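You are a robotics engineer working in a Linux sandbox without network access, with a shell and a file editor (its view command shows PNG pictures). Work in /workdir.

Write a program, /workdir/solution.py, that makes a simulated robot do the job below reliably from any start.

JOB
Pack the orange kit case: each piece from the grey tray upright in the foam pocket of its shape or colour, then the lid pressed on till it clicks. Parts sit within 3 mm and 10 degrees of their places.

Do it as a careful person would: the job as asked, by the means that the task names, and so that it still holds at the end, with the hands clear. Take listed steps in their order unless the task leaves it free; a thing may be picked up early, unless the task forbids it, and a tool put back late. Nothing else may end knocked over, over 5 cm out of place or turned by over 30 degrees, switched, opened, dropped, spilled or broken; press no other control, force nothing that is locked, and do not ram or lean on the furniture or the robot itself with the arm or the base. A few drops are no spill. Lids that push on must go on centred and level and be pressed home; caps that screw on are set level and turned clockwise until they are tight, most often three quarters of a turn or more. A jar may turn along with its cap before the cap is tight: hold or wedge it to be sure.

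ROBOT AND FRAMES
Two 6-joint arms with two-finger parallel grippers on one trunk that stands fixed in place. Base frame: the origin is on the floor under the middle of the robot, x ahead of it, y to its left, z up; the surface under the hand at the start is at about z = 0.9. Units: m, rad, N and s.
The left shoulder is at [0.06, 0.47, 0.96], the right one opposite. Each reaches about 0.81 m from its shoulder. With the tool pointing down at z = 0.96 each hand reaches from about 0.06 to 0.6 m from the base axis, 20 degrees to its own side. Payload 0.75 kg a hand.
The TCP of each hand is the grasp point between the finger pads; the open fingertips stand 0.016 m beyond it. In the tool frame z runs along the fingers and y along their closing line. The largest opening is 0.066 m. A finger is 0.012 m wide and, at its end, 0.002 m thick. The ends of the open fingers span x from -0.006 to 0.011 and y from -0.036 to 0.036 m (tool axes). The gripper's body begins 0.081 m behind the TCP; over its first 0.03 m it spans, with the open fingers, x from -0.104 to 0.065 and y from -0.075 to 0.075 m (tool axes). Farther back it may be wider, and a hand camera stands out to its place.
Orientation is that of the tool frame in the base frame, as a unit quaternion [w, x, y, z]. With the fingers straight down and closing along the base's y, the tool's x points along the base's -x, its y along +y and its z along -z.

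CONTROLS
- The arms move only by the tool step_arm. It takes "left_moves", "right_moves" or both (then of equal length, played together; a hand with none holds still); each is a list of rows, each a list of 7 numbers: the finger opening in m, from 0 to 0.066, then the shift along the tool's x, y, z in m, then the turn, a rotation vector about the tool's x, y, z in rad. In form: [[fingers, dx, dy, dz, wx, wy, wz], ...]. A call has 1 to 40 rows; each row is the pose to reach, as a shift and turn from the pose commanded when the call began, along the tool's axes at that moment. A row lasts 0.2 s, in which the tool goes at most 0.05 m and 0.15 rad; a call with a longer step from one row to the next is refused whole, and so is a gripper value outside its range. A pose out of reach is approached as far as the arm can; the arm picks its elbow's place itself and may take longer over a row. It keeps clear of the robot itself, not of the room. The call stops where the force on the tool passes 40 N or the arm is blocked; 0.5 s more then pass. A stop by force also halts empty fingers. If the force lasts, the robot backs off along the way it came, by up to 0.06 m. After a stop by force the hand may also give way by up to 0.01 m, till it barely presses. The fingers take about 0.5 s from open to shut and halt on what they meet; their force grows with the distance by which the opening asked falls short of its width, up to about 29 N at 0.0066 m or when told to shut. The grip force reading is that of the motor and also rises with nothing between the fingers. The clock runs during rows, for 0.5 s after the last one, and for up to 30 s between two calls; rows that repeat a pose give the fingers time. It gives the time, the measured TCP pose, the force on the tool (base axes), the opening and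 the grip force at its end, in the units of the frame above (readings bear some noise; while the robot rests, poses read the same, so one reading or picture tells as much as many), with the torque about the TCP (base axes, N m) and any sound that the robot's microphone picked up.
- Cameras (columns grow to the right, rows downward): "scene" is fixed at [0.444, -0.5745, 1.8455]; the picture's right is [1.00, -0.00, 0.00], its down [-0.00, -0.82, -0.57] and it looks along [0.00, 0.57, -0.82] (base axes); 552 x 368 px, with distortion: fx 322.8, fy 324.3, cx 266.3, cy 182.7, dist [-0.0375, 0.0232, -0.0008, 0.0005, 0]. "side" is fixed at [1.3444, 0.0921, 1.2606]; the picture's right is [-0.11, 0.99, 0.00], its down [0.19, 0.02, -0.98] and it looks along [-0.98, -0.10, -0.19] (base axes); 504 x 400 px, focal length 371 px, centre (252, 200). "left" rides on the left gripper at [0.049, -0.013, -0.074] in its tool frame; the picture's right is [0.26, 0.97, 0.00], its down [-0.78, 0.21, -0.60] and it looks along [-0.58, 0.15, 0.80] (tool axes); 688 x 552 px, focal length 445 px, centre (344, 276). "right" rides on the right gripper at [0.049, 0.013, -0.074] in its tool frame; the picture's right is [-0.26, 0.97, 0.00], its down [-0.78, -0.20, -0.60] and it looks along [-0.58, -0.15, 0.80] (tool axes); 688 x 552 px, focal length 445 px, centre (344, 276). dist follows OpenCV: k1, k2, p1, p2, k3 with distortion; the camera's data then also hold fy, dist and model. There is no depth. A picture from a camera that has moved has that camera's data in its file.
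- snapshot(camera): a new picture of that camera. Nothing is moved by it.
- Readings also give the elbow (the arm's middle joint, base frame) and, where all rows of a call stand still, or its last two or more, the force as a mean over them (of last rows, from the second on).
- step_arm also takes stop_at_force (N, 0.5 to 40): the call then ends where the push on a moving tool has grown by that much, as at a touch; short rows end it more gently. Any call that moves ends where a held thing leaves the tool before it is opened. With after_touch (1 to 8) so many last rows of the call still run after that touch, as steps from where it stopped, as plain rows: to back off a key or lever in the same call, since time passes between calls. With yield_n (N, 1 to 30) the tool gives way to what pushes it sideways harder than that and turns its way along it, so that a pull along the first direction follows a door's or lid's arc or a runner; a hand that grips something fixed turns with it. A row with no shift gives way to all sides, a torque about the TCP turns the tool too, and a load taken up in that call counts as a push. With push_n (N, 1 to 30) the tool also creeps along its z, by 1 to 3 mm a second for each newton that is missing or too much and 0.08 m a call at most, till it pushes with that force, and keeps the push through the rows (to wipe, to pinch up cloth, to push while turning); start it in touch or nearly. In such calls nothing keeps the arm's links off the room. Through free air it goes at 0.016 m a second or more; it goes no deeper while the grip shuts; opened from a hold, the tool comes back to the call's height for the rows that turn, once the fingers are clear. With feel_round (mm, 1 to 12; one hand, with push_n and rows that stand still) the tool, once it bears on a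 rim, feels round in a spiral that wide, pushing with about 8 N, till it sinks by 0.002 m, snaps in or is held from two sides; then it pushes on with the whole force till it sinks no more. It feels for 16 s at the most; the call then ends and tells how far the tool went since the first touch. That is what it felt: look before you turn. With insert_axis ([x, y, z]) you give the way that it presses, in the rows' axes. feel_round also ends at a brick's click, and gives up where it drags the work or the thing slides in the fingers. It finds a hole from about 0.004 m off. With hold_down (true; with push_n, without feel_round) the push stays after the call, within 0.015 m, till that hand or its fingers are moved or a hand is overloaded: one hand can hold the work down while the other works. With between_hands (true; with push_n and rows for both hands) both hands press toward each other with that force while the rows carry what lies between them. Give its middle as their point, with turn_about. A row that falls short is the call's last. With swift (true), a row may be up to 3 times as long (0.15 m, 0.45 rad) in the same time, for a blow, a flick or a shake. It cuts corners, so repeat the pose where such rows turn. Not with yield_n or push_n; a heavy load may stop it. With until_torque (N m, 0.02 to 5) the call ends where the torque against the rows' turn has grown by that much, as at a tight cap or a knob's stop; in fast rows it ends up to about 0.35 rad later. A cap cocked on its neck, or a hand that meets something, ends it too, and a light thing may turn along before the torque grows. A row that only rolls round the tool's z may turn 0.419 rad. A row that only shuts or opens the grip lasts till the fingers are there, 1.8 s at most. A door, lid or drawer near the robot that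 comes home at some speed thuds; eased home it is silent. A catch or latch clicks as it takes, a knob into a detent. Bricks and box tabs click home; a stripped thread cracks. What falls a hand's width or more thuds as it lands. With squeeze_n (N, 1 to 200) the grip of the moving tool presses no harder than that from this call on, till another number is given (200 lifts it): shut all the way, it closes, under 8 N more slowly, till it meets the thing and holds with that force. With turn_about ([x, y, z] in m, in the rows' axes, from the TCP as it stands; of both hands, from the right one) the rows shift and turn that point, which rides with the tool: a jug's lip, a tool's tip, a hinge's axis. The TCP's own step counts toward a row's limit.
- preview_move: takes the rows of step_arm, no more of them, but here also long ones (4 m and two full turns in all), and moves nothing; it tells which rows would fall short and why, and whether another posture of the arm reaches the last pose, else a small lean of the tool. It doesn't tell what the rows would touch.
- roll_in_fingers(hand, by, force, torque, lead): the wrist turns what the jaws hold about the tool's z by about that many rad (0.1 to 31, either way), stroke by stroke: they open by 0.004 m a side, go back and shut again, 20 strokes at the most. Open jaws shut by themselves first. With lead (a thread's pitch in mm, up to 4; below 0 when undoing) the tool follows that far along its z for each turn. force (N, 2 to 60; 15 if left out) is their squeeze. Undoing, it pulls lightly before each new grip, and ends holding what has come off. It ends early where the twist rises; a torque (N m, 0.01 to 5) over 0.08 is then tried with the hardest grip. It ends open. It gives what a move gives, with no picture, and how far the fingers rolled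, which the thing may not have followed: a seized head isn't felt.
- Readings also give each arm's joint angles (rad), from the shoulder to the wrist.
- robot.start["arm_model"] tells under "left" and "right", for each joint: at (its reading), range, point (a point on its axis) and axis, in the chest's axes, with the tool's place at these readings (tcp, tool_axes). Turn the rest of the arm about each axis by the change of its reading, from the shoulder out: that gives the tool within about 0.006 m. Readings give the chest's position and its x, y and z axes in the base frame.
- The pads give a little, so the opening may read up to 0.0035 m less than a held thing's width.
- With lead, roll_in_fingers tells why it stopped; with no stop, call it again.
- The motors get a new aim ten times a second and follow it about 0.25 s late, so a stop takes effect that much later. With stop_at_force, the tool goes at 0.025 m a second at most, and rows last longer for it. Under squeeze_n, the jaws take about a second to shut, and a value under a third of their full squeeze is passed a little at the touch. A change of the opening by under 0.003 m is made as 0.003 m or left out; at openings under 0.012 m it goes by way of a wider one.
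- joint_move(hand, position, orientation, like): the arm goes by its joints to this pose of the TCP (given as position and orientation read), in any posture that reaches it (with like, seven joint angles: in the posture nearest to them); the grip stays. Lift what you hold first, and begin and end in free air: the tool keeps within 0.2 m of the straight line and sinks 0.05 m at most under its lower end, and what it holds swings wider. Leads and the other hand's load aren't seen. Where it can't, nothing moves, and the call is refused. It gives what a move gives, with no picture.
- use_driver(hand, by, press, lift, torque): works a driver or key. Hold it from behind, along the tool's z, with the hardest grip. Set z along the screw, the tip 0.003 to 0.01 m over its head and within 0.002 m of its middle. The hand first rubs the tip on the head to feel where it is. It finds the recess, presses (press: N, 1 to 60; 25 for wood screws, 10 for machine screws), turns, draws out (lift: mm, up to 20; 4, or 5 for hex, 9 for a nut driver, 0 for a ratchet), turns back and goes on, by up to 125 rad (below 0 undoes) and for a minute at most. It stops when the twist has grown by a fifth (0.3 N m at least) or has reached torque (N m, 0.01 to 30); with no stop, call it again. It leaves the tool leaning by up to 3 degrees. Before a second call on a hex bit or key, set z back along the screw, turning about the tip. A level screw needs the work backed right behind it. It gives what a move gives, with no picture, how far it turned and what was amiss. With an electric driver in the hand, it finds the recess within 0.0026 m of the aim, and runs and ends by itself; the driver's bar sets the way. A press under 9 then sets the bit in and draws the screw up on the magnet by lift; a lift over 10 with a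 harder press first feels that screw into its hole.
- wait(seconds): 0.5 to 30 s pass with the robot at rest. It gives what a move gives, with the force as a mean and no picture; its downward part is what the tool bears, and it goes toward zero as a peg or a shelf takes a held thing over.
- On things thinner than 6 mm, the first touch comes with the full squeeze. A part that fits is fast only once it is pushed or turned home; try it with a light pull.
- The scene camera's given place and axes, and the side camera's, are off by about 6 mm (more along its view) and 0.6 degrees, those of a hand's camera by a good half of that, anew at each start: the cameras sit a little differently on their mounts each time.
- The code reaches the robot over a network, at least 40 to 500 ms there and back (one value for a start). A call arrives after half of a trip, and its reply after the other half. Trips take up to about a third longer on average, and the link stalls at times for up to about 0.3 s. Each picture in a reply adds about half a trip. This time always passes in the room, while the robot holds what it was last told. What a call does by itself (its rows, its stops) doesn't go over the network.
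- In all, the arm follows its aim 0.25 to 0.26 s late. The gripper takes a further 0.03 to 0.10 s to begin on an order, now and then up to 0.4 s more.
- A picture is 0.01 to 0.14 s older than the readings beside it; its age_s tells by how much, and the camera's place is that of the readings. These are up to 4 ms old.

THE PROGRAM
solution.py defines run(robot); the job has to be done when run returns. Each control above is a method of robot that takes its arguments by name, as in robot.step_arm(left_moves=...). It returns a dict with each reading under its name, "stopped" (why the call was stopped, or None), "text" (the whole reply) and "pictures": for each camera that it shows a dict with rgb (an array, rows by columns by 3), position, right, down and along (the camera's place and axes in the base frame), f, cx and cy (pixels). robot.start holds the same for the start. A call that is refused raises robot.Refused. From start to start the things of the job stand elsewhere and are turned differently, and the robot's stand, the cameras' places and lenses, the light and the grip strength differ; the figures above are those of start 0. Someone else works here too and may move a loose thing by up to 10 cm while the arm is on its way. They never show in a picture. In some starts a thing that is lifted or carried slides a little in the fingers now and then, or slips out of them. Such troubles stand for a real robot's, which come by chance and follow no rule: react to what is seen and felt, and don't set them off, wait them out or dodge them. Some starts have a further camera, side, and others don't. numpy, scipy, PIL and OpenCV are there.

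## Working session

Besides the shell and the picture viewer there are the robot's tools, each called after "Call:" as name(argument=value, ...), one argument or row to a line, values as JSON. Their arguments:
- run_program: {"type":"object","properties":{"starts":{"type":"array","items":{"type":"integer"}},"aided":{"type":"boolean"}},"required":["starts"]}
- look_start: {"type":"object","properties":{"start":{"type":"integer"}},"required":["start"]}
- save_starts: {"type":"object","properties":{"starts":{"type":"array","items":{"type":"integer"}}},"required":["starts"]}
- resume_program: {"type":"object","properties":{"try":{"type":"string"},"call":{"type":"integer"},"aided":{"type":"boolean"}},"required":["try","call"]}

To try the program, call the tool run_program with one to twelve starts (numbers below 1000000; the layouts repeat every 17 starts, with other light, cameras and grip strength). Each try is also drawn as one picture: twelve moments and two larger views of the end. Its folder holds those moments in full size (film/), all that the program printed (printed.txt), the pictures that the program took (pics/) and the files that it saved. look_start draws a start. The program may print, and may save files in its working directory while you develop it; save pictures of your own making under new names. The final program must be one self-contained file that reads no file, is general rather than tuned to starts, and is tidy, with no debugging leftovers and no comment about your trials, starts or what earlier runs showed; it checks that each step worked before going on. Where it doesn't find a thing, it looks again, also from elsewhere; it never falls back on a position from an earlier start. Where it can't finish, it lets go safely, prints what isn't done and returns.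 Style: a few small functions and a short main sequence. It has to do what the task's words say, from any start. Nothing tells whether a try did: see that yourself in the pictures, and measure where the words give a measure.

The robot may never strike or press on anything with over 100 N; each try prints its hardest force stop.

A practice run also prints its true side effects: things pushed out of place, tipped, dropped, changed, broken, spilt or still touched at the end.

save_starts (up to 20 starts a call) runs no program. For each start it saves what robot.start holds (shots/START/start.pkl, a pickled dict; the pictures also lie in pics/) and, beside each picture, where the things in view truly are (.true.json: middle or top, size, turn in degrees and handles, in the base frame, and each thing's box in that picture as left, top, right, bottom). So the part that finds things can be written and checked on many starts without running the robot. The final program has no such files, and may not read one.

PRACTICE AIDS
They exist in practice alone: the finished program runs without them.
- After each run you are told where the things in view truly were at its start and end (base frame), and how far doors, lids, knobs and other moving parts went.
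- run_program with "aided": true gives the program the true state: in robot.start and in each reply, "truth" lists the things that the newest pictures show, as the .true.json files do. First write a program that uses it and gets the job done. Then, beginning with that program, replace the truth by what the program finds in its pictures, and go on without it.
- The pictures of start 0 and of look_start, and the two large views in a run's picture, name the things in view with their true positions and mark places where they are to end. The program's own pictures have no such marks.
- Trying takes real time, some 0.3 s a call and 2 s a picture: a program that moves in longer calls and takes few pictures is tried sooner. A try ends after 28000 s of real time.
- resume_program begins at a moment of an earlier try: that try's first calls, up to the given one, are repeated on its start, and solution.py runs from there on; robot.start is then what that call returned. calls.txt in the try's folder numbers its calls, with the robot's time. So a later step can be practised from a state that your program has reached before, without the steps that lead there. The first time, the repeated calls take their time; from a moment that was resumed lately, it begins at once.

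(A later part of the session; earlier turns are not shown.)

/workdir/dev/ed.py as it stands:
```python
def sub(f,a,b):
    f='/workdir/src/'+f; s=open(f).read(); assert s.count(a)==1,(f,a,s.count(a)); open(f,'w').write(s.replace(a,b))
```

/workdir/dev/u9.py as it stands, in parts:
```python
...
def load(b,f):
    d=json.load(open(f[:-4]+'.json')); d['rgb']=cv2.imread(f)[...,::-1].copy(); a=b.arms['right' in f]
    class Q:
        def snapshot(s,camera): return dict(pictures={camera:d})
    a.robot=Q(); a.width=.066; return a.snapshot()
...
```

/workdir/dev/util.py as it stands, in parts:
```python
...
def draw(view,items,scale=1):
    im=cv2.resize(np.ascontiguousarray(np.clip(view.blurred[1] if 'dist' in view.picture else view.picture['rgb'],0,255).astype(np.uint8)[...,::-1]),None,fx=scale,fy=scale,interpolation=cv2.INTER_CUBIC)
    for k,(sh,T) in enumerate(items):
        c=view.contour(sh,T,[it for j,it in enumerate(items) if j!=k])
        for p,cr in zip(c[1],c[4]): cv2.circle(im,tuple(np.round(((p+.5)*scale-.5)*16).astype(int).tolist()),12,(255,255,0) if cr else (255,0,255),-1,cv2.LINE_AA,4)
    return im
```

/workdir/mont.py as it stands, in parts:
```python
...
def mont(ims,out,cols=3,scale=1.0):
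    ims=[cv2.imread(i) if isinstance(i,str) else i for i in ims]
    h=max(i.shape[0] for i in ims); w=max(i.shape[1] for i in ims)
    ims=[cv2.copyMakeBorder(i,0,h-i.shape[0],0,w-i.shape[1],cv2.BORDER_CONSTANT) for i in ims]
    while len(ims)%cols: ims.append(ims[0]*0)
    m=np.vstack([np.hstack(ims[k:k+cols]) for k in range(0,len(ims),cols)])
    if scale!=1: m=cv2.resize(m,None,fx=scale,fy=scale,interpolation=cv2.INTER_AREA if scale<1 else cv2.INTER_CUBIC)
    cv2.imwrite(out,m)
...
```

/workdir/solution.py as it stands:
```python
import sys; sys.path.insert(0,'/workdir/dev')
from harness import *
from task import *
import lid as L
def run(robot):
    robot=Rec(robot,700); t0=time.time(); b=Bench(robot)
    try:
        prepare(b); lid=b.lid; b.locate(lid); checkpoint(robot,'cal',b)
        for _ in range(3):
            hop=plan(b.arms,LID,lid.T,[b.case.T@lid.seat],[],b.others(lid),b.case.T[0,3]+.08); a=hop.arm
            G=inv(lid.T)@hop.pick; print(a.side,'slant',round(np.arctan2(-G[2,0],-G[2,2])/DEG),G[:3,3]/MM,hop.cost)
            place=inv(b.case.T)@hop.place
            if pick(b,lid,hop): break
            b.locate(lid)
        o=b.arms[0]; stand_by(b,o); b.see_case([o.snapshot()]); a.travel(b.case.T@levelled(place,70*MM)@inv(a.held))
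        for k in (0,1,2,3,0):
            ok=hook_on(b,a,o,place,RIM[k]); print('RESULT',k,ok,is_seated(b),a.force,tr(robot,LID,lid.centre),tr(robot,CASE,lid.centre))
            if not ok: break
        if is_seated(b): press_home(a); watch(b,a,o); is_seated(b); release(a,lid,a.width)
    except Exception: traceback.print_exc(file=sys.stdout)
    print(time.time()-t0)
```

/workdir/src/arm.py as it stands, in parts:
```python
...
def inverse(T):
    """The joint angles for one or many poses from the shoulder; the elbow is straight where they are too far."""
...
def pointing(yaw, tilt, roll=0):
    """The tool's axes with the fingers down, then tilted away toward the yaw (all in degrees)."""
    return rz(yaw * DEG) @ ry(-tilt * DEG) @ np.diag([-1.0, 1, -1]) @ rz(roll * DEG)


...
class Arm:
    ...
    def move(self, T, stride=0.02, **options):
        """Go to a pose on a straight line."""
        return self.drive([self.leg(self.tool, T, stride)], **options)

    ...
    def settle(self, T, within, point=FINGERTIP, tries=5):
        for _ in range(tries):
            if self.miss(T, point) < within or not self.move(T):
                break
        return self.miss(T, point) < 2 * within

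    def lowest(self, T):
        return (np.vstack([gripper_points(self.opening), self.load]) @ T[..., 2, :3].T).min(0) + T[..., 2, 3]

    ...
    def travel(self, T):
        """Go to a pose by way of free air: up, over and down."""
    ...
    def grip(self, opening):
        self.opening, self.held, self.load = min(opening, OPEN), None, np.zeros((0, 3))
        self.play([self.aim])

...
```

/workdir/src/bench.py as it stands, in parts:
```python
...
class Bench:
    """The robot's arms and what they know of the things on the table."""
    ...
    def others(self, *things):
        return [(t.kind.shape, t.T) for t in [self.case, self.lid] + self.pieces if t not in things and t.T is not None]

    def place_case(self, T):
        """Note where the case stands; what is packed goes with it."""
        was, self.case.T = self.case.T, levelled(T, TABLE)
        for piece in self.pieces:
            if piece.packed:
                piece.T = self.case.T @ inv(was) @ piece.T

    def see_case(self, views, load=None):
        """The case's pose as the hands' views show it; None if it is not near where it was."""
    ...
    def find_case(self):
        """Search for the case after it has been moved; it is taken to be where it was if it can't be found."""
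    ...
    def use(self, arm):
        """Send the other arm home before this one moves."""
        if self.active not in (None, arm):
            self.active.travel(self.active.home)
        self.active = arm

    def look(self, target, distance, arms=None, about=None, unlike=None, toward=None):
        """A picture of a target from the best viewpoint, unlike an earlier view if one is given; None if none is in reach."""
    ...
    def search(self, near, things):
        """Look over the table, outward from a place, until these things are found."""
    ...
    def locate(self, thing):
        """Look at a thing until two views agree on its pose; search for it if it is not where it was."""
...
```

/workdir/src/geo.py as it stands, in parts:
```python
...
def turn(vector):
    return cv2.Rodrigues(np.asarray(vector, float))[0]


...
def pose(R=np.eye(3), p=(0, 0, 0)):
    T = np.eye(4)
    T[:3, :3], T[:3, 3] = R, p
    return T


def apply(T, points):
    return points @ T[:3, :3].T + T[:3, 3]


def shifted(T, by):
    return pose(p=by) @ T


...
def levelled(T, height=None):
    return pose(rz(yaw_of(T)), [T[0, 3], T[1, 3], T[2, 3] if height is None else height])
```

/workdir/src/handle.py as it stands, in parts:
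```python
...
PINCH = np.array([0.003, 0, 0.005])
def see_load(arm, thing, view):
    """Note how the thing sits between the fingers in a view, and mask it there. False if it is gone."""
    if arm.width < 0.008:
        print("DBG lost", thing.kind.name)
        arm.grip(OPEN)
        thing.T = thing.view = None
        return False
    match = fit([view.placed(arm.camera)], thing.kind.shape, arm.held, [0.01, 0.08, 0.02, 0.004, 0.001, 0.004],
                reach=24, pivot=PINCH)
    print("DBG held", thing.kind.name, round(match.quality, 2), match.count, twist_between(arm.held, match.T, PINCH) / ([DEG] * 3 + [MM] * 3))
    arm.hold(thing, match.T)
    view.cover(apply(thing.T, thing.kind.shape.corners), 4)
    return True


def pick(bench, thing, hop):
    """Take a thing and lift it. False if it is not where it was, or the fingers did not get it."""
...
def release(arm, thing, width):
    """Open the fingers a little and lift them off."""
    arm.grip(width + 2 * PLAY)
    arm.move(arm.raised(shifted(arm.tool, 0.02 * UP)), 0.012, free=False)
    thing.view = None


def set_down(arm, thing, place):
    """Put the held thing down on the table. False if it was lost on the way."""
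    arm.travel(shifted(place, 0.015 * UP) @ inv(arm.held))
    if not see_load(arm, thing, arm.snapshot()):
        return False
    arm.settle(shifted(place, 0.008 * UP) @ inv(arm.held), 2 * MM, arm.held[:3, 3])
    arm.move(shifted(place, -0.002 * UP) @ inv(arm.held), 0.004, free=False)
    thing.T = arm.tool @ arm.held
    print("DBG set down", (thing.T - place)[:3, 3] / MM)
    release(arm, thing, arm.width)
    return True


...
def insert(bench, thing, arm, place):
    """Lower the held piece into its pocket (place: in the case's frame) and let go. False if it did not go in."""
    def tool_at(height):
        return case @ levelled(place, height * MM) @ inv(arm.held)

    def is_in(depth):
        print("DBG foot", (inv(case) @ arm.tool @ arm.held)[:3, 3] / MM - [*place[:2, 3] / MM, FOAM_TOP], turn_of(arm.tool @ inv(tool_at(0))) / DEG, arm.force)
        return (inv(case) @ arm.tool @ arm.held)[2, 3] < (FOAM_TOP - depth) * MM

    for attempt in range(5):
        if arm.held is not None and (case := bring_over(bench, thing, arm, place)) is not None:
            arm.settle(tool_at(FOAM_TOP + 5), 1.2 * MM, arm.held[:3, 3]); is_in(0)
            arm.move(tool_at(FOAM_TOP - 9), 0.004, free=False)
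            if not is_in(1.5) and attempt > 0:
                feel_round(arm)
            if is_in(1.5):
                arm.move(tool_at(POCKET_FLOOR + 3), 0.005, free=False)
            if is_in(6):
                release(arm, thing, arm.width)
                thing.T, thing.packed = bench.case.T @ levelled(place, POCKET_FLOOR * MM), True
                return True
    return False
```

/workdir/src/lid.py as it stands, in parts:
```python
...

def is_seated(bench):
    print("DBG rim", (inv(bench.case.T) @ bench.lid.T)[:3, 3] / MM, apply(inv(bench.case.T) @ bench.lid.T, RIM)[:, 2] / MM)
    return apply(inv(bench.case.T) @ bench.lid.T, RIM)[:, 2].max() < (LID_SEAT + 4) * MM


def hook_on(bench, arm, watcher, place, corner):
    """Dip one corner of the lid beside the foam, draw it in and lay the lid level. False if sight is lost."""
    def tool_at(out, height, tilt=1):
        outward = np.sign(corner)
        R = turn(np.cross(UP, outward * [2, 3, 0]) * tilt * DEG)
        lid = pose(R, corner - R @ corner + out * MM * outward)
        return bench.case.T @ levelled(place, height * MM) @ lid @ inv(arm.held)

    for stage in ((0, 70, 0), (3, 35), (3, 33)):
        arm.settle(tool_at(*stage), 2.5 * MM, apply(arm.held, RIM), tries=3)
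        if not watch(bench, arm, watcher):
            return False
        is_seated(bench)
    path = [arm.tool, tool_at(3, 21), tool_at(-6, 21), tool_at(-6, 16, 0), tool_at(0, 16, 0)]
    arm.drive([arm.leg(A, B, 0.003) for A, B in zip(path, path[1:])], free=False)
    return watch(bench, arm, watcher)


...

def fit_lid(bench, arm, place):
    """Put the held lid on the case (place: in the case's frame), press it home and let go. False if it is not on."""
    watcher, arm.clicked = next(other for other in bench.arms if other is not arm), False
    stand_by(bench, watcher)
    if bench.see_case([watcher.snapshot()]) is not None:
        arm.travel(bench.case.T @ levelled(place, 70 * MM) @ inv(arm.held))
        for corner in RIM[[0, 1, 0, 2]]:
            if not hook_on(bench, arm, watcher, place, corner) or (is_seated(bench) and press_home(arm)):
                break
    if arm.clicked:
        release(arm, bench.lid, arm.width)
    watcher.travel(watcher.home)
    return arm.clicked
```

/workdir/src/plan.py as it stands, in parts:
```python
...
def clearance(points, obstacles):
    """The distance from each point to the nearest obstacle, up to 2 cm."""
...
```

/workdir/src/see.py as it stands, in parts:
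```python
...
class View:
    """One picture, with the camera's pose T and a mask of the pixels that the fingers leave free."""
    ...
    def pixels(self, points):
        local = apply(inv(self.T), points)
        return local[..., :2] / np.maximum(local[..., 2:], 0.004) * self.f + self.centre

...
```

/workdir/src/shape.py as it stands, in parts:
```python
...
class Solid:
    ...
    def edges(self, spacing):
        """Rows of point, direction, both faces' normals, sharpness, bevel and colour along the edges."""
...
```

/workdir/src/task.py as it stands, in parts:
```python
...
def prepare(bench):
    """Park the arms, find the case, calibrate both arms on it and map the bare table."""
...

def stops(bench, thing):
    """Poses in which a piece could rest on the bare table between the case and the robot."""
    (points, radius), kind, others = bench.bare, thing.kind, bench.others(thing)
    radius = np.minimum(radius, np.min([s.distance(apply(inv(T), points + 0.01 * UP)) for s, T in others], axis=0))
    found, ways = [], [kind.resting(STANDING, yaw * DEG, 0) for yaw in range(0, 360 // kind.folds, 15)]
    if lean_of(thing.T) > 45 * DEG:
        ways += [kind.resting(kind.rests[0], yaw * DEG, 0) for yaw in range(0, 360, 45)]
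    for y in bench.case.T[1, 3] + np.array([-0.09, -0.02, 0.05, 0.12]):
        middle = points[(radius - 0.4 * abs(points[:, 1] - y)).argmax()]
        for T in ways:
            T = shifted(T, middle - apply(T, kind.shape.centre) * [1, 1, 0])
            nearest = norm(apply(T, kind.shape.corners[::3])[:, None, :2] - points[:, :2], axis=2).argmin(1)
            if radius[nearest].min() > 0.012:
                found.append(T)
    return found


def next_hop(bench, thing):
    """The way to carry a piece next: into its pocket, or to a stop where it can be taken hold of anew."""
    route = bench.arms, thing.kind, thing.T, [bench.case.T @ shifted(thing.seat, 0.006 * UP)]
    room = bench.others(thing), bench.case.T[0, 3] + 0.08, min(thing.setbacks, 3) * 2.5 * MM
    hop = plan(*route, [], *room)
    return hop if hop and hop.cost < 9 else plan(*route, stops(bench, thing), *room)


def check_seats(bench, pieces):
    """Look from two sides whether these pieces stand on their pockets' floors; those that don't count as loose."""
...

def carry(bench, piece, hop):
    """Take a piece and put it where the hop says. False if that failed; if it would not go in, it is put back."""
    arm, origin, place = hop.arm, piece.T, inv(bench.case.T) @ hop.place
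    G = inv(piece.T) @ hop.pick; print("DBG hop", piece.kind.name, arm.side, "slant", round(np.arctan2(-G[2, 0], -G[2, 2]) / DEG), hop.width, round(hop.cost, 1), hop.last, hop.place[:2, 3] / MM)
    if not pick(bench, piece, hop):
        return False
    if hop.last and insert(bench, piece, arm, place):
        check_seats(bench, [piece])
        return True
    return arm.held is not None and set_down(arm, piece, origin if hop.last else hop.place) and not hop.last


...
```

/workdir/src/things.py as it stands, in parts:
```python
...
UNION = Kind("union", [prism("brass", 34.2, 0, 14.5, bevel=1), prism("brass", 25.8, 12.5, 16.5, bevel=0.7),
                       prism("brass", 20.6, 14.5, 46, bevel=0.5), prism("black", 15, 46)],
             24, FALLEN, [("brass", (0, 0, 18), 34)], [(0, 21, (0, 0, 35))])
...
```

```bash
cd /workdir/dev; python - <<'E'
from ed import sub
sub('lid.py','tool_at(-6, 16, 0), tool_at(0, 16, 0)]','tool_at(-6, 13, 0), tool_at(0, 10, 0)]')
sub('lid.py','''def fit_lid(bench, arm, place):''','''def fit_lid(bench, lid, arm, place):''')
sub('lid.py','''    if arm.clicked:
        release(arm, bench.lid, arm.width)
    watcher.travel(watcher.home)
    return arm.clicked
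''','''    if arm.clicked:
        release(arm, lid, arm.width)
        lid.packed = True
    watcher.travel(watcher.home)
    return lid.packed
''')
sub('handle.py','''        arm.grip(OPEN)
        thing.T = thing.view = None
''','''        arm.grip(OPEN)
        thing.near, thing.T, thing.view = levelled(arm.tool, TABLE)[:3, 3], None, None
''')
sub('handle.py','''                thing.T, thing.packed = bench.case.T @ levelled(place, POCKET_FLOOR * MM), True
''','''                thing.T, thing.packed = bench.case.T @ levelled(place, POCKET_FLOOR * MM), True
''')
sub('task.py','''def stops(bench, thing):
    """Poses in which a piece could rest on the bare table between the case and the robot."""
    (points, radius), kind, others = bench.bare, thing.kind, bench.others(thing)
''','''def draw_case_in(bench):
    """If the empty case stands far off, hook the shut fingers into a pocket and draw it up to 4 cm nearer."""
    arm, goal = bench.arms[1], max(bench.case.T[0, 3] - 0.04, 0.52)
    for _ in range(3):
        if (pull := np.array([goal - bench.case.T[0, 3], 0, 0]))[0] > -0.012:
            return
        pocket = apply(bench.case.T, np.array([4, -30, FOAM_TOP - 4]) * MM)
        R = pointing(np.arctan2(*(pocket - arm.shoulder)[1::-1]) / DEG, 35)
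        hook = pose(R, pocket - R @ PINCH)
        bench.use(arm)
        arm.opening = 0
        arm.travel(shifted(hook, 0.025 * UP))
        arm.settle(shifted(hook, 0.02 * UP), 1.5 * MM)
        arm.move(hook, 0.005, free=False)
        print("DBG hook", (arm.tool - hook)[:3, 3] / MM, arm.force)
        arm.move(shifted(hook, pull - [0.003, 0, 0]), 0.005, free=False)
        print("DBG hook", (arm.tool - hook)[:3, 3] / MM, arm.force)
        arm.move(shifted(arm.tool, [0.003, 0, 0.03]), 0.01, free=False)
        bench.place_case(shifted(bench.case.T, pull))
        if bench.see_case([bench.look(bench.case.centre, 0.27)]) is None:
            bench.find_case()


def stops(bench, thing):
    """Poses in which a thing could rest: the lid turned where it is, a piece on the bare table before the case."""
    (points, radius), kind, others = bench.bare, thing.kind, bench.others(thing)
    if kind is LID:
        turned = [thing.T @ pose(rz(angle * DEG)) for angle in (-30, -15, 15, 30)]
        return [T for T in turned if clearance(apply(T, kind.shape.edges[:, :3]), others).min() > 0.015]
''')
s=open('/workdir/src/task.py').read()
s=s[:s.index('def carry(')]+'''def carry(bench, thing):
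    """Take a thing into its place or one stop nearer to it. False if that failed; what would not go in is put back."""
    if not (bench.locate(thing) and (hop := next_hop(bench, thing))):
        return False
    arm, origin, place = hop.arm, thing.T, inv(bench.case.T) @ hop.place
    G = inv(thing.T) @ hop.pick; print("DBG hop", thing.kind.name, arm.side, "slant", round(np.arctan2(-G[2, 0], -G[2, 2]) / DEG), hop.width, round(hop.cost, 1), hop.last, hop.place[:2, 3] / MM)
    if not pick(bench, thing, hop):
        return False
    if hop.last and (fit_lid if thing is bench.lid else insert)(bench, thing, arm, place):
        return True
    return arm.held is not None and set_down(arm, thing, origin if hop.last else hop.place) and not hop.last


def pack(bench):
    """Put each piece into its pocket; one that gives trouble waits till the others have had their turn."""
    for _ in range(36):
        if all(piece.packed for piece in bench.pieces):
            check_seats(bench, bench.pieces)
        loose = sorted((p for p in bench.pieces if not p.packed and p.setbacks < 7), key=lambda p: p.setbacks)
        if not loose:
            break
        if missing := [piece for piece in loose if piece.T is None]:
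            bench.search(missing[0].near, missing)
        if not carry(bench, piece := loose[0]):
            piece.setbacks += 1
        elif piece.packed:
            check_seats(bench, [piece])
    return all(piece.packed for piece in bench.pieces)


def close(bench):
    for _ in range(7):
        if not bench.lid.packed and not carry(bench, bench.lid):
            bench.lid.setbacks += 1
            bench.find_case()
    return bench.lid.packed


def withdraw(bench):
    """Lower what a hand still holds till it touches, let go, and park both arms."""
    for arm in sorted(bench.arms, key=lambda arm: arm.held is not None):
        if arm.held is not None:
            arm.move(shifted(arm.tool, (TABLE - arm.lowest(arm.tool)) * UP), 0.005, free=False, stop_at_force=8)
            arm.grip(OPEN)
        arm.travel(arm.home)


def run(robot):
    bench = Bench(robot)
    try:
        if prepare(bench):
            bench.search(bench.lid.near, [bench.lid])
            draw_case_in(bench)
            if pack(bench):
                close(bench)
    except Exception as error:
        print("Stopped by an error:", repr(error))
        import traceback, sys; print("DBG", traceback.format_exc())
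    withdraw(bench)
    undone = [thing.kind.name for thing in bench.pieces + [bench.lid] if not thing.packed]
    print("Not in place: " + ", ".join(undone) if undone else "The case is packed and its lid has clicked shut.")
'''
open('/workdir/src/task.py','w').write(s)
E
cat > /workdir/dev/build.py <<'E'
"""build.py [dbg]: join the modules into /workdir/solution.py"""
import re,sys
dbg=len(sys.argv)>1
out=[]
for m in 'geo shape things see find arm calib plan bench handle lid task'.split():
    s=open(f'/workdir/src/{m}.py').read()
    s=re.sub(r'^from \w+ import \*\n','\n\n',s)
    if not dbg:
        s=''.join(l for l in s.splitlines(True) if 'DBG' not in l)
    out.append(s)
head=open('/workdir/src/head.txt').read()
s=head+''.join(out)
if dbg:
    s=s.replace('def run(robot):','def main(robot):')+'''

import time, pickle, sys
np.set_printoptions(precision=1, suppress=True, linewidth=170)
_print = print
class Rec:
    def __init__(s, robot, budget): s.r = robot; s.start = robot.start; s.Refused = robot.Refused; s.n = 0; s.t = 0; s.end = time.time() + budget
    def __getattr__(s, name):
        f = getattr(s.r, name)
        def g(**kw):
            if time.time() > s.end: s.end += 1e5; raise TimeoutError("budget")
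            try: r = f(**kw)
            except s.Refused as e: print("DBG REFUSED", name, e); raise
            s.n += 1; s.t = r.get("time_s", s.t)
            if name != "snapshot":
                if r.get("stopped"): print("DBG STOP", name, r["stopped"])
                for l in r["text"].split("\\n"):
                    if l.startswith("heard"): print("DBG", l)
            return r
        return g
def run(robot):
    global print
    robot = Rec(robot, %s); log = open("log.txt", "w"); t0 = time.time()
    def print(*a):
        _print(robot.n, *a[:1] if a[0] != "DBG" else (), *a[1:], file=log, flush=True)
        if not a[0].startswith("DBG"): _print(*a)
    main(robot); _print("calls", robot.n, "real", round(time.time() - t0))
''' % sys.argv[1]
open('/workdir/solution.py','w').write(s)
E
cat > /workdir/src/head.txt <<'E'
"""Pack the orange kit case and press its lid on.

The hand cameras find each thing by fitting its known shape to the edges in their pictures. Both arms are first
calibrated on the case. Each piece is then picked, lowered into its pocket and checked there; last, the lid is hooked
over the foam while the other hand watches, and pressed down until it clicks.
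"""
E
cd /workdir/dev; python - <<'E'
from ed import sub
sub('handle.py','''arm.held[:3, 3]); is_in(0)
''','''arm.held[:3, 3])
            is_in(0)  # DBG
''')
sub('lid.py','''        is_seated(bench)
    path''','''        is_seated(bench)  # DBG
    path''')
E
python build.py 1500; cd ..; python -c "import solution"; wc solution.py
```

```text
 1444  9223 71648 solution.py
```

Call:
run_program(
  starts=[13],
)

```text
start 13: the program ran to its end; ended at 1240 s after 598 calls; force stops 0; side effects: none; picture: runs/026_start13/film.png
truly, at the start (base frame, m): trial meter middle [0.534, 0.394, 0.927], turned -87.0 degrees; spare battery pack middle [0.479, 0.329, 0.929], turned 36.0 degrees; sealant bottle middle [0.428, 0.277, 0.93], turned -55.0 degrees; pipe union middle [0.427, 0.199, 0.927], turned -43.0 degrees; pipe union middle [0.502, 0.194, 0.927], turned 74.0 degrees; hot line transmitter middle [0.49, 0.281, 0.93], turned -175.0 degrees; cold line transmitter middle [0.573, 0.278, 0.93], turned -78.0 degrees; radio module middle [0.481, 0.414, 0.93], turned 104.0 degrees; orange case lid middle [0.496, -0.325, 0.936], turned -166.0 degrees; kit goods tray middle [0.493, 0.322, 0.905], turned -87.0 degrees; orange kit case middle [0.565, 0.02, 0.915], turned -90.0 degrees; flash button middle [0.677, -0.543, 0.943], slid to -0.0 (shut 0.0, open 0.002)
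truly, at the end (base frame, m): trial meter middle [0.574, 0.063, 0.933], turned -90.0 degrees; spare battery pack middle [0.574, -0.028, 0.935], turned -89.0 degrees; sealant bottle middle [0.574, -0.075, 0.936], turned -84.0 degrees; pipe union middle [0.505, 0.105, 0.933], turned -15.0 degrees; pipe union middle [0.507, 0.056, 0.933], turned 44.0 degrees; hot line transmitter middle [0.506, 0.011, 0.936], turned 170.0 degrees; cold line transmitter middle [0.507, -0.032, 0.936], turned 161.0 degrees; radio module middle [0.507, -0.076, 0.936], turned 91.0 degrees; orange case lid middle [0.496, -0.325, 0.936], turned -166.0 degrees; flash button middle [0.677, -0.543, 0.943], slid to -0.0 (shut 0.0, open 0.002)
truly, parts that move: flash button slides from 0 (shut) to 2 (open) mm: -0 at the start, -0 to -0 on the way, -0 at the end; programmer lid turns from 0 (shut) to 105 (open) degrees: -0 at the start, -0 to -0 on the way, -0 at the end; brass union nut turns from 0 (shut) to 360 (open) degrees: 0 at the start, 0 to 0 on the way, 0 at the end; meter power button slides from 0 (shut) to 1 (open) mm: -0 at the start, -0 to -0 on the way, -0 at the end; left double base unit door turns from 0 (shut) to 108 (open) degrees: 0 at the start, 0 to 0 on the way, 0 at the end; logger rocker switch turns from -11 (shut) to 11 (open) degrees: -11 at the start, -11 to -11 on the way, -11 at the end; red vent tap turns from 0 (shut) to 90 (open) degrees: 90 at the start, 90 to 90 on the way, 90 at the end; hand pump plunger slides from 0 (shut) to 35 (open) mm: -0 at the start, -0 to -0 on the way, -0 at the end
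Stopped by an error: TimeoutError('budget')
Not in place: union, lid
calls 598 real 1505
```

```bash
cd /workdir; wc -l runs/026_start13/log.txt; grep -v -E "^[0-9]+ (case|foot|held|approach|pick miss|grip) " runs/026_start13/log.txt | cut -c1-150 | head -120
```

```text
278 runs/026_start13/log.txt
20 DBG calibrate right 6 1.44 [-0.7 -0.1 -0.3  1.7  1.   0.1] [-0.6 -1.6  0.7] [-0.1 -0.2 -0.1] [ 1.5 -4.  -0.3] [-0.  -5.1  1.1] [562.7  19.7]
36 DBG calibrate left 6 1.37 [-0.8  0.2 -0.4  0.4  0.1  1.2] [0.4 5.7 0.4] [0.  0.1 0.1] [-2.8  1.8  7.8] [-3.3  2.8  8.6] [562.7  19.7]
40 DBG found lid [ 493.2 -325.1  935.8] 0 0.6 380
47 DBG hook [0.7 1.1 4.2] [1.1 0.8 0.8]
48 DBG hook [-33.4  -5.2   8.2] [6.3 2.3 2.2]
51 DBG case 0.24 1020 0.23 1020 [-0.3  0.6  0.3 -0.7 -3.2 -0.1]
51 DBG case 0.83 1063 0.83 1063 [-0.2  0.   0.3 10.4 -3.2 -0.5]
53 DBG found meter [536.4 397.1 923.1] 1 0.55 565
53 DBG found battery [480.1 332.1 925. ] 1 0.61 144
53 DBG found sealant [424.4 277.8 930.2] 3 0.46 346
53 DBG found hot transmitter [488.5 283.1 927.7] 0 0.62 257
53 DBG found cold transmitter [572.9 279.2 927.5] 0 0.62 254
53 DBG found radio [482.7 417.8 927.3] 0 0.59 215
53 DBG found union [426.9 201.2 919.5] 3 0.46 251
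53 DBG found union [799.4 149.2 915.8] 134 0.58 128
56 DBG locate meter 0.59 548 False [536.4 394.5 926.9] 0.1
58 DBG locate meter 0.62 501 True [536.2 394.5 927.3] 0.0
58 DBG hop meter left slant 40 0.05 8.3 True [571.2  64.4]
60 DBG approach 0.57 284 [-0.3 -0.3  0.1  0.6 -0.2  0.7]
62 DBG pick miss [-0.8 -1.2 -0.4]
63 DBG grip 0.0496 0.05 33.0 [-1.3 -0.5 -1.7]
65 DBG held meter 0.32 440 [ 0.6  0.6 -0.3 -1.3  0.1 -0.2]
67 DBG held meter 0.57 429 [-0.1 -0.8  0.6  0.6 -0.2 -0.1]
67 DBG case 0.63 145 0.63 145 [ 0.  -0.2  0.   0.1  0.1 -0.7]
69 DBG held meter 0.36 431 [-0.2  0.1 -0.5 -0.1  0.   0. ]
69 DBG case 0.61 182 0.59 35 [ 0.1 -0.2  0.1  0.1 -0.  -0.5]
74 DBG foot [-0.1  1.1  6.9] [-0.  -0.1 -0. ] [ 2.4 -3.3 -2.1]
75 DBG foot [ 0.7 -0.2 -9.2] [-0.1  0.1 -0.2] [ 3.4 -3.9 -2.1]
75 DBG foot [ 0.7 -0.2 -9.2] [-0.1  0.1 -0.2] [ 3.4 -3.9 -2.1]
76 DBG foot [ -0.5  -0.  -19.8] [ 0.1 -0.1 -0.3] [ 3.3 -4.4  0.5]
80 DBG case 0.68 348 0.68 348 [-0.   0.2 -0.  -0.2 -0.1  0.2]
82 DBG case 0.74 982 0.74 982 [-0.   0.1  0.   0.5  0.1  0.2]
82 DBG seated meter 0.58 694 [-0.1 -0.5 -0.5  0.   0.8 -0.1]
84 DBG locate battery 0.71 198 True [478.  330.1 925.8] 0.0
84 DBG hop battery left slant 5 0.036000000000000004 14.3 False [410.7 119.7]
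87 DBG approach 0.67 154 [-0.1  0.3  0.7  2.5 -1.1  1.4]
90 DBG pick miss [ 2.5 -0.1  0.4]
92 DBG grip 0.035 0.036000000000000004 32.9 [-0.2 -0.6  0.4]
94 DBG held battery 0.76 98 [-0.1  0.3  0.3 -0.2 -0.1 -0.3]
96 DBG held battery 0.73 96 [-0.5 -1.  -0.3  0.8 -0.2 -0.9]
98 DBG set down [-0.3 -0.8 -1.6]
102 DBG locate battery 0.79 154 False [410.8 118.6 922.6] 1.0
104 DBG locate battery 0.73 198 True [410.5 119.3 923.8] 0.0
104 DBG hop battery right slant 50 0.036000000000000004 9.1 True [571.5 -25.5]
107 DBG approach 0.8 89 [-0.   0.  -0.8 -1.9  0.5 -2.1]
112 DBG pick miss [-0.3 -0.1  2.3]
114 DBG grip 0.035 0.036000000000000004 32.4 [-0.   0.1  1.6]
116 DBG held battery 0.83 104 [ 0.2 -0.2 -0.1 -0.5  0.1 -1.1]
118 DBG held battery 0.78 77 [ 0.5  1.3  0.  -0.3  0.2  0.2]
118 DBG case 0.71 395 0.71 395 [-0.1  0.1 -0.1 -0.4 -0.1 -0.1]
120 DBG held battery 0.78 104 [-0.2 -1.9  0.   0.7 -0.2 -0. ]
120 DBG case 0.71 488 0.76 98 [ 0.2  0.   0.2 -0.1  0.3 -0.1]
125 DBG foot [ 0.1 -0.8  3.6] [-0.1  0.3  0.2] [ 4.7  4.7 -0.4]
126 DBG foot [ 0.5  1.7 -7. ] [ 0.  -0.5  0. ] [1.5 0.9 0.6]
126 DBG foot [ 0.5  1.7 -7. ] [ 0.  -0.5  0. ] [1.5 0.9 0.6]
127 DBG foot [  1.1   2.  -20.6] [-0.1 -0.1  0.2] [0.5 0.2 0.4]
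131 DBG case 0.66 349 0.66 350 [-0.1  0.1 -0.2  0.5 -0.2  0.1]
133 DBG case 0.78 882 0.78 882 [-0.1  0.1  0.   0.3 -0.5  0.2]
133 DBG seated battery 0.57 254 [ 0.7 -1.   0.6  0.5 -0.1 -0.8]
136 DBG locate sealant 0.49 339 True [428.3 278.3 931.1] 0.0
136 DBG hop sealant left slant 5 0.029 11.9 False [414.7  67.7]
138 DBG approach 0.45 334 [-0.1 -0.3  0.1 -0.2 -0.2 -0.4]
141 DBG pick miss [ 0.4 -1.1  3.1]
143 DBG grip 0.0276 0.029 33.4 [ 0.4 -0.3  1.6]
145 DBG held sealant 0.43 208 [-0.1 -0.3 -0.1 -0.1 -0.3  0.1]
147 DBG held sealant 0.47 205 [-0.2 -0.8  0.   0.4 -0.1 -0.6]
150 DBG set down [ 1.5 -1.2 -0.2]
154 DBG locate sealant 0.49 339 False [414.6  67.2 927.6] 1.8
156 DBG locate sealant 0.49 339 True [415.6  66.9 925.2] 0.0
156 DBG hop sealant right slant 30 0.029 7.0 True [571.6 -74. ]
159 DBG approach 0.39 324 [-0.1  0.1 -0.5 -0.6 -0.5 -1.1]
162 DBG pick miss [ 0.6 -2.3 -1.8]
165 DBG grip 0.0274 0.029 32.9 [-0.2  0.1  0.8]
167 DBG held sealant 0.5 220 [ 0.2  0.7 -0.1 -0.6 -0.2  0.6]
169 DBG held sealant 0.46 218 [ 0.2  0.1 -0.   0.   0.1 -0.1]
169 DBG case 0.81 685 0.81 685 [-0.1 -0.2 -0.1 -0.4  0.4 -0.4]
171 DBG held sealant 0.44 217 [-0.  -0.2  0.5  0.1 -0.  -0.2]
171 DBG case 0.76 822 0.52 122 [-0.  -0.2  0.   0.1  0.  -0.4]
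176 DBG foot [ 0.7 -1.5  4.3] [-0.3  0.5  0. ] [4.8 3.2 0.2]
177 DBG foot [ 0.5 -0.3 -9. ] [ 0.3  0.1 -0.2] [4.8 4.1 1.2]
177 DBG foot [ 0.5 -0.3 -9. ] [ 0.3  0.1 -0.2] [4.8 4.1 1.2]
178 DBG foot [  1.   -0.1 -19.3] [ 0.2 -0.1 -0.3] [2.1 1.5 0.6]
182 DBG case 0.71 370 0.71 370 [-0.1 -0.2 -0.4  0.1 -0.6 -0.4]
184 DBG case 0.72 894 0.72 894 [ 0.1  0.  -0.1  0.5  0.4  0.4]
184 DBG seated sealant 0.51 497 [ 0.9 -0.3  0.1  0.1  0.3  0.7]
187 DBG locate hot transmitter 0.54 261 True [490.2 282.1 930.7] 0.0
187 DBG hop hot transmitter left slant 30 0.021 5.9 True [504.   12.7]
189 DBG approach 0.47 189 [-0.1  0.2 -0.3  0.  -0.3  0.2]
191 DBG pick miss [ 0.4 -0.5 -0.4]
192 DBG grip 0.0224 0.021 33.0 [ 1.4  0.  -0.6]
194 DBG held hot transmitter 0.58 190 [-0.1 -1.   0.2  0.5 -0.3 -1.2]
196 DBG held hot transmitter 0.49 192 [ 0.  -0.  -0.1  0.   0.  -0. ]
196 DBG case 0.72 632 0.72 631 [ 0.2 -0.1  0.3 -1.7 -0.1 -0.3]
198 DBG held hot transmitter 0.25 191 [ 0.   2.1 -0.1 -0.3  0.2  1.2]
198 DBG case 0.71 950 0.79 323 [ 0.2 -0.  -0.1 -0.3  0.  -0.4]
202 DBG foot [-0.1 -0.5  6. ] [ 0.1 -0.1 -0.1] [ 1.9 -0.9 -0.2]
203 DBG foot [-1.1 -0.5 -8.9] [ 0.1 -0.  -0.1] [ 0.6 -1.1  0.2]
203 DBG foot [-1.1 -0.5 -8.9] [ 0.1 -0.  -0.1] [ 0.6 -1.1  0.2]
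204 DBG foot [ -0.5  -0.4 -15.7] [-0.2 -0.1  0.2] [-0.3 -0.5  0.7]
208 DBG case 0.77 888 0.77 888 [ 0.2 -0.1  0.   0.4 -0.1 -0.3]
210 DBG case 0.7 683 0.7 683 [ 0.   0.1 -0.1  0.3 -0.2 -0.1]
210 DBG seated hot transmitter 0.5 354 [ 0.5 -0.1  0.4 -0.   0.7 -0.3]
212 DBG locate cold transmitter 0.59 258 True [573.4 278.1 930.7] 0.0
212 DBG hop cold transmitter left slant -40 0.021 8.0 True [502.4 -30.8]
215 DBG approach 0.58 220 [ 0.1 -0.4  0.  -0.5  0.6  0.4]
217 DBG pick miss [ 0.4 -3.   0.3]
220 DBG grip 0.0224 0.021 33.4 [-1.7  0.5 -0.1]
222 DBG held cold transmitter 0.52 142 [-0.1 -0.  -0.2 -0.5 -0.4 -0. ]
225 DBG held cold transmitter 0.5 140 [-0.1  0.1 -0.1  0.3 -0.1 -0.5]
225 DBG case 0.65 502 0.65 502 [ 0.2 -0.2  0.1 -0.2  0.3 -0.3]
227 DBG held cold transmitter 0.45 145 [-0.2 -0.4 -0.5 -0.5  0.6  0.9]
227 DBG case 0.65 742 0.67 259 [ 0.2 -0.1 -0.  -0.   0.3 -0.5]
231 DBG foot [0.1 1.1 5.2] [ 0.1 -0.2 -0. ] [-1.6  1.3 -0.7]
232 DBG foot [ 0.5  0.5 -7.3] [-0.2 -0.3  0.2] [ 1.2 -0.4 -0.2]
232 DBG foot [ 0.5  0.5 -7.3] [-0.2 -0.3  0.2] [ 1.2 -0.4 -0.2]
233 DBG foot [  1.9   1.2 -12.7] [-0.9 -0.3  0. ] [-1.6  2.2  5.3]
237 DBG case 0.69 933 0.69 933 [ 0.1 -0.1  0.2  1.1 -0.9 -0.2]
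239 DBG case 0.58 590 0.58 590 [ 0.1  0.1 -0.1 -0.7 -0.3 -0.3]
239 DBG seated cold transmitter 0.58 354 [ 0.2 -0.  -0.2  0.6  0.9 -0. ]
241 DBG locate radio 0.74 178 True [482.9 415.6 929.6] 0.0
```

```bash
cd /workdir; cat > dev/lg.sh <<'E'
#!/bin/bash
# lg.sh run [from] [to] [pattern to drop]
sed 's/ DBG//; s/000000000000[0-9]*//; s/  */ /g; s/\[ /[/g' /workdir/runs/$1/log.txt | awk -v a=${2:-0} -v b=${3:-99999} '$1>=a && $1<=b' | grep -v -E "^[0-9]+ (${4:-case|foot|held|approach|pick miss|grip|watch}) " | cut -c1-170
E
chmod +x dev/lg.sh; dev/lg.sh 026_start13 241
```

```text
241 locate radio 0.74 178 True [482.9 415.6 929.6] 0.0
241 hop radio left slant 5 0.022 11.1 False [410.7 63.7]
257 set down [0.7 0.6 -1. ]
261 locate radio 0.74 179 False [412.3 63.5 921.6] 0.9
263 locate radio 0.67 179 True [410.3 64.9 925.4] 0.0
263 hop radio right slant 25 0.022 6.0 True [502.6 -74.6]
280 locate union 0.49 246 True [426.2 200.1 927.8] 0.0
280 hop union left slant 20 0.021 5.5 True [503.1 57.4]
305 seated union 0.31 200 [-0.3 1.3 -0.1 -0.8 0.2 0.4]
309 found union [501. 194.2 923.7] 0 0.56 259
312 not there union
316 found union [505.7 59. 938.7] 13 0.48 178
318 locate union 0.38 108 True [504.9 54.8 932.9] 7.2
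318 hop union left slant 15 0.021 6.5 True [503.8 105.5]
340 STOP step_arm stopped in row 5 (left hand): it sank and bears again, or is held from two sides; the commanded pose is now the measured one
349 seated union 0.39 200 [-0.6 -0.2 -0.1 -0.6 -0. 0.2]
351 locate radio 0.72 220 True [410.7 64.3 924.7] 0.0
351 hop radio right slant 25 0.022 5.5 True [503.8 -74.5]
378 seated radio 0.67 310 [0.4 0.1 0.5 0.8 -0.3 -1.2]
382 locate union 0.49 247 True [500. 194.6 926.8] 0.0
382 hop union left slant 20 0.021 5.1 True [504.4 56.6]
409 seated union 0.3 203 [0.2 0.2 0.2 0.4 -0.3 0.5]
411 found union [792.3 145.2 927.4] 118 0.44 121
414 not there union
416 found union [789. 148.5 927.1] 173 0.42 136
418 not there union
422 found union [509.6 71.9 946.4] 71 0.44 97
424 not there union
430 found union [506.7 61.5 937.2] 57 0.49 91
432 not there union
434 found union [694.8 -723.7 929.5] 36 0.43 204
437 not there union
451 found union [698.1 -710.5 927.2] 50 0.43 204
453 not there union
473 found union [700.1 -709.8 932.8] 44 0.47 175
475 not there union
497 found union [713.3 -712.4 929.9] 32 0.46 204
499 not there union
523 found union [682.5 -709.4 928.3] 112 0.42 121
525 not there union
547 found union [797.2 199.1 928.5] 1 0.59 80
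550 not there union
558 found union [793.7 147.5 926.5] 120 0.43 123
561 not there union
579 found union [804.5 150.5 924. ] 164 0.45 156
582 not there union
596 Stopped by an error: TimeoutError('budget')
596 Traceback (most recent call last):
598 Not in place: union, lid
```

```bash
cd /workdir; ls runs/026_start13/pics | grep png | tr '\n' ' ' | cut -c1-1500; grep -n snapshot runs/026_start13/calls.txt | sed -n '70,80p'; dev/lg.sh 026_start13 263 305 none
```

```text
000_left.png 000_right.png 000_scene.png 000_side.png 008_scene.png 011_right.png 013_right.png 016_right.png 018_right.png 023_right.png 025_right.png 031_left.png 033_left.png 036_left.png 038_left.png 044_left.png 047_left.png 052_right.png 067_right.png 070_right.png 074_left.png 077_left.png 079_left.png 085_left.png 088_left.png 090_left.png 103_left.png 105_left.png 107_left.png 111_left.png 119_left.png 121_left.png 128_left.png 130_left.png 134_right.png 143_right.png 146_right.png 148_right.png 160_right.png 162_right.png 166_left.png 168_left.png 176_left.png 178_left.png 185_left.png 188_left.png 191_right.png 200_right.png 202_right.png 204_right.png 216_right.png 218_right.png 222_left.png 224_left.png 229_left.png 231_left.png 233_left.png 244_left.png 246_left.png 248_left.png 252_left.png 259_left.png 263_left.png 265_left.png 275_left.png 277_left.png 280_left.png 282_left.png 291_left.png 293_left.png 301_left.png 303_left.png 306_right.png 321_left.png 323_left.png 330_left.png 332_left.png 334_left.png 345_left.png 347_left.png 349_left.png 352_left.png 355_left.png 357_left.png 359_left.png 361_left.png 363_left.png 370_left.png 372_left.png 374_left.png 379_left.png 381_left.png 392_left.png 394_left.png 396_left.png 399_right.png 410_right.png 412_right.png 414_right.png 422_right.png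 424_right.png 429_left.png 431_left.png 436_left.png 438_left.png 440_left.png 445_left.png 447_left.png 455_left.png 457_left.png 459_left.png 462_left.png 464_left.png 
280:280 568.7 s snapshot
282:282 571.5 s snapshot
288:288 579.5 s snapshot
290:290 583.9 s snapshot
292:292 587.5 s snapshot
303:303 602.7 s snapshot
305:305 607.0 s snapshot
307:307 609.5 s snapshot
309:309 614.2 s snapshot
312:312 626.8 s snapshot
314:314 630.2 s snapshot
263 locate radio 0.67 179 True [410.3 64.9 925.4] 0.0
263 hop radio right slant 25 0.022 6.0 True [502.6 -74.6]
266 approach 0.67 215 [-0.1 0.1 -2.4 0.1 -0.8 -2.8]
272 pick miss [-0.2 -2.8 -4.1]
280 locate union 0.49 246 True [426.2 200.1 927.8] 0.0
280 hop union left slant 20 0.021 5.5 True [503.1 57.4]
282 approach 0.39 213 [0. -0.1 0.3 0.3 -0.5 -0.7]
285 pick miss [-1.1 0.9 1.4]
286 grip 0.02 0.021 33.0 [-1.1 0.8 1.2]
288 held union 0.38 166 [-0.1 -0.4 0.5 -0.1 -0.4 -1.1]
290 held union 0.48 166 [0.1 0.3 0.1 -0. 0. 0.1]
290 case 0.72 727 0.72 727 [0.1 -0.1 0.1 0.2 -0. -0.4]
292 held union 0.44 169 [0. 0.1 -0.1 -0.1 0.1 0.2]
292 case 0.71 1073 0.7 331 [0.1 -0. -0. -0. 0. -0.3]
297 foot [1.1 1.3 10. ] [-0.4 -0.5 -0. ] [1.9 -2.5 -0.7]
298 foot [0.8 0.2 -9.3] [-0.2 -0.1 0.1] [0.4 -1.6 -0.6]
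298 foot [0.8 0.2 -9.3] [-0.2 -0.1 0.1] [0.4 -1.6 -0.6]
299 foot [-0.4 0.3 -17.2] [0. -0.2 0. ] [2.9 -1.9 -0.4]
303 case 0.6 771 0.6 771 [0.1 0.2 -0. -0.6 0.4 -0.5]
305 case 0.66 459 0.66 460 [-0.1 -0.2 -0. 0.9 -0.2 -0.5]
305 seated union 0.31 200 [-0.3 1.3 -0.1 -0.8 0.2 0.4]
```

```bash
cd /workdir/dev; cat > pp.py <<'E'
from harness import *
from task import *
import re
class R: pass
def picfile(run,call):
    snaps=[int(l.split()[0]) for l in open(f'/workdir/runs/{run}/calls.txt') if 'snapshot' in l]
    fs=sorted([f for f in glob.glob(f'/workdir/runs/{run}/pics/*.png') if '/000_' not in f],key=lambda f:int(f.split('/')[-1].split('_')[0]))
    return fs[max(k for k,c in enumerate(snaps) if c<=call)]
def bench_of(run):
    s=int(run.split('start')[1]); r=R(); r.start=pickle.load(open(f'/workdir/shots/{s%17}/start.pkl','rb')); b=Bench(r)
    for l in open(f'/workdir/runs/{run}/log.txt'):
        if 'calibrate' in l:
            v=[np.array(x.split(),float) for x in re.findall(r'\[(.*?)\]',l)]; a=b.arms['right' in l]
            a.errors=np.r_[v[0]*DEG,v[1]*MM,v[2]*DEG,v[3]*MM]; b.case.T=pose(rz(-90*DEG),[*v[5]*MM,.9])
    return b
def view_at(b,run,call,width=.066):
    f=picfile(run,call); d=json.load(open(f[:-4]+'.json')); d['rgb']=cv2.imread(f)[...,::-1].copy(); a=b.arms['right' in f]
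    class Q:
        def snapshot(s,camera): return dict(pictures={camera:d})
    a.robot=Q(); a.width=width; a.q=inverse(shifted(View(d).T,-a.shoulder)@inv(a.mount)); a.mount_readings=[np.zeros(6)]; return a.snapshot()
def crop(v,items,centre,scale=3,size=200):
    im=cv2.copyMakeBorder(draw(v,items,scale),size,size,size,size,cv2.BORDER_CONSTANT); c=np.clip((v.pixels(centre)*scale).astype(int),0,[688*scale,552*scale]); return im[c[1]:c[1]+2*size,c[0]:c[0]+2*size]
if __name__=='__main__':
    run=sys.argv[1]; calls=[int(c) for c in sys.argv[2:]]
    mont([cv2.imread(picfile(run,c)) for c in calls],'/workdir/v/a.png',min(len(calls),3 if len(calls)<7 else 4),.8 if len(calls)<7 else .6)
E
cat > u16.py <<'E'
from pp import *
run='026_start13'; b=bench_of(run); b.case.T=shifted(b.case.T,[-.029,-.004,0]); ims=[]
for p in b.pieces[:5]: p.T=b.case.T@p.seat; p.packed=True
for c in (303,305,407,409):
    v=view_at(b,run,c); b.see_case([v]); p=b.pieces[6]; T=b.case.T@p.seat
    m=fit([v],UNION.shape,T,[.04,.04,.03,.001,.001,.005],b.others(p),12); print(m.quality,m.count)
    ims+=[crop(v,[],T[:3,3]+.02*UP),crop(v,[(UNION.shape,m.T)]+b.others(p),T[:3,3]+.02*UP)]
mont(ims,'../v/a.png',4,1)
E
python u16.py
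```

```text
DBG case 0.59 798 0.59 798 [ 0.2  0.1 -0.3 -1.7 -0.5 -0.7]
0.3761903700467694 99
DBG case 0.63 475 0.63 475 [-0.  -0.2 -0.   0.8  0.2 -0.9]
0.2852969117732157 94
DBG case 0.58 743 0.58 743 [ 0.2  0.1 -0.   0.1 -0.7 -1. ]
0.3623495740840581 100
DBG case 0.46 533 0.46 533 [ 0.1 -0.2  0.   0.7  1.  -1. ]
DBG case 0.46 533 0.46 533 [ 0.1 -0.2  0.   0.7  1.  -1. ]
0.2614155486055992 94
```

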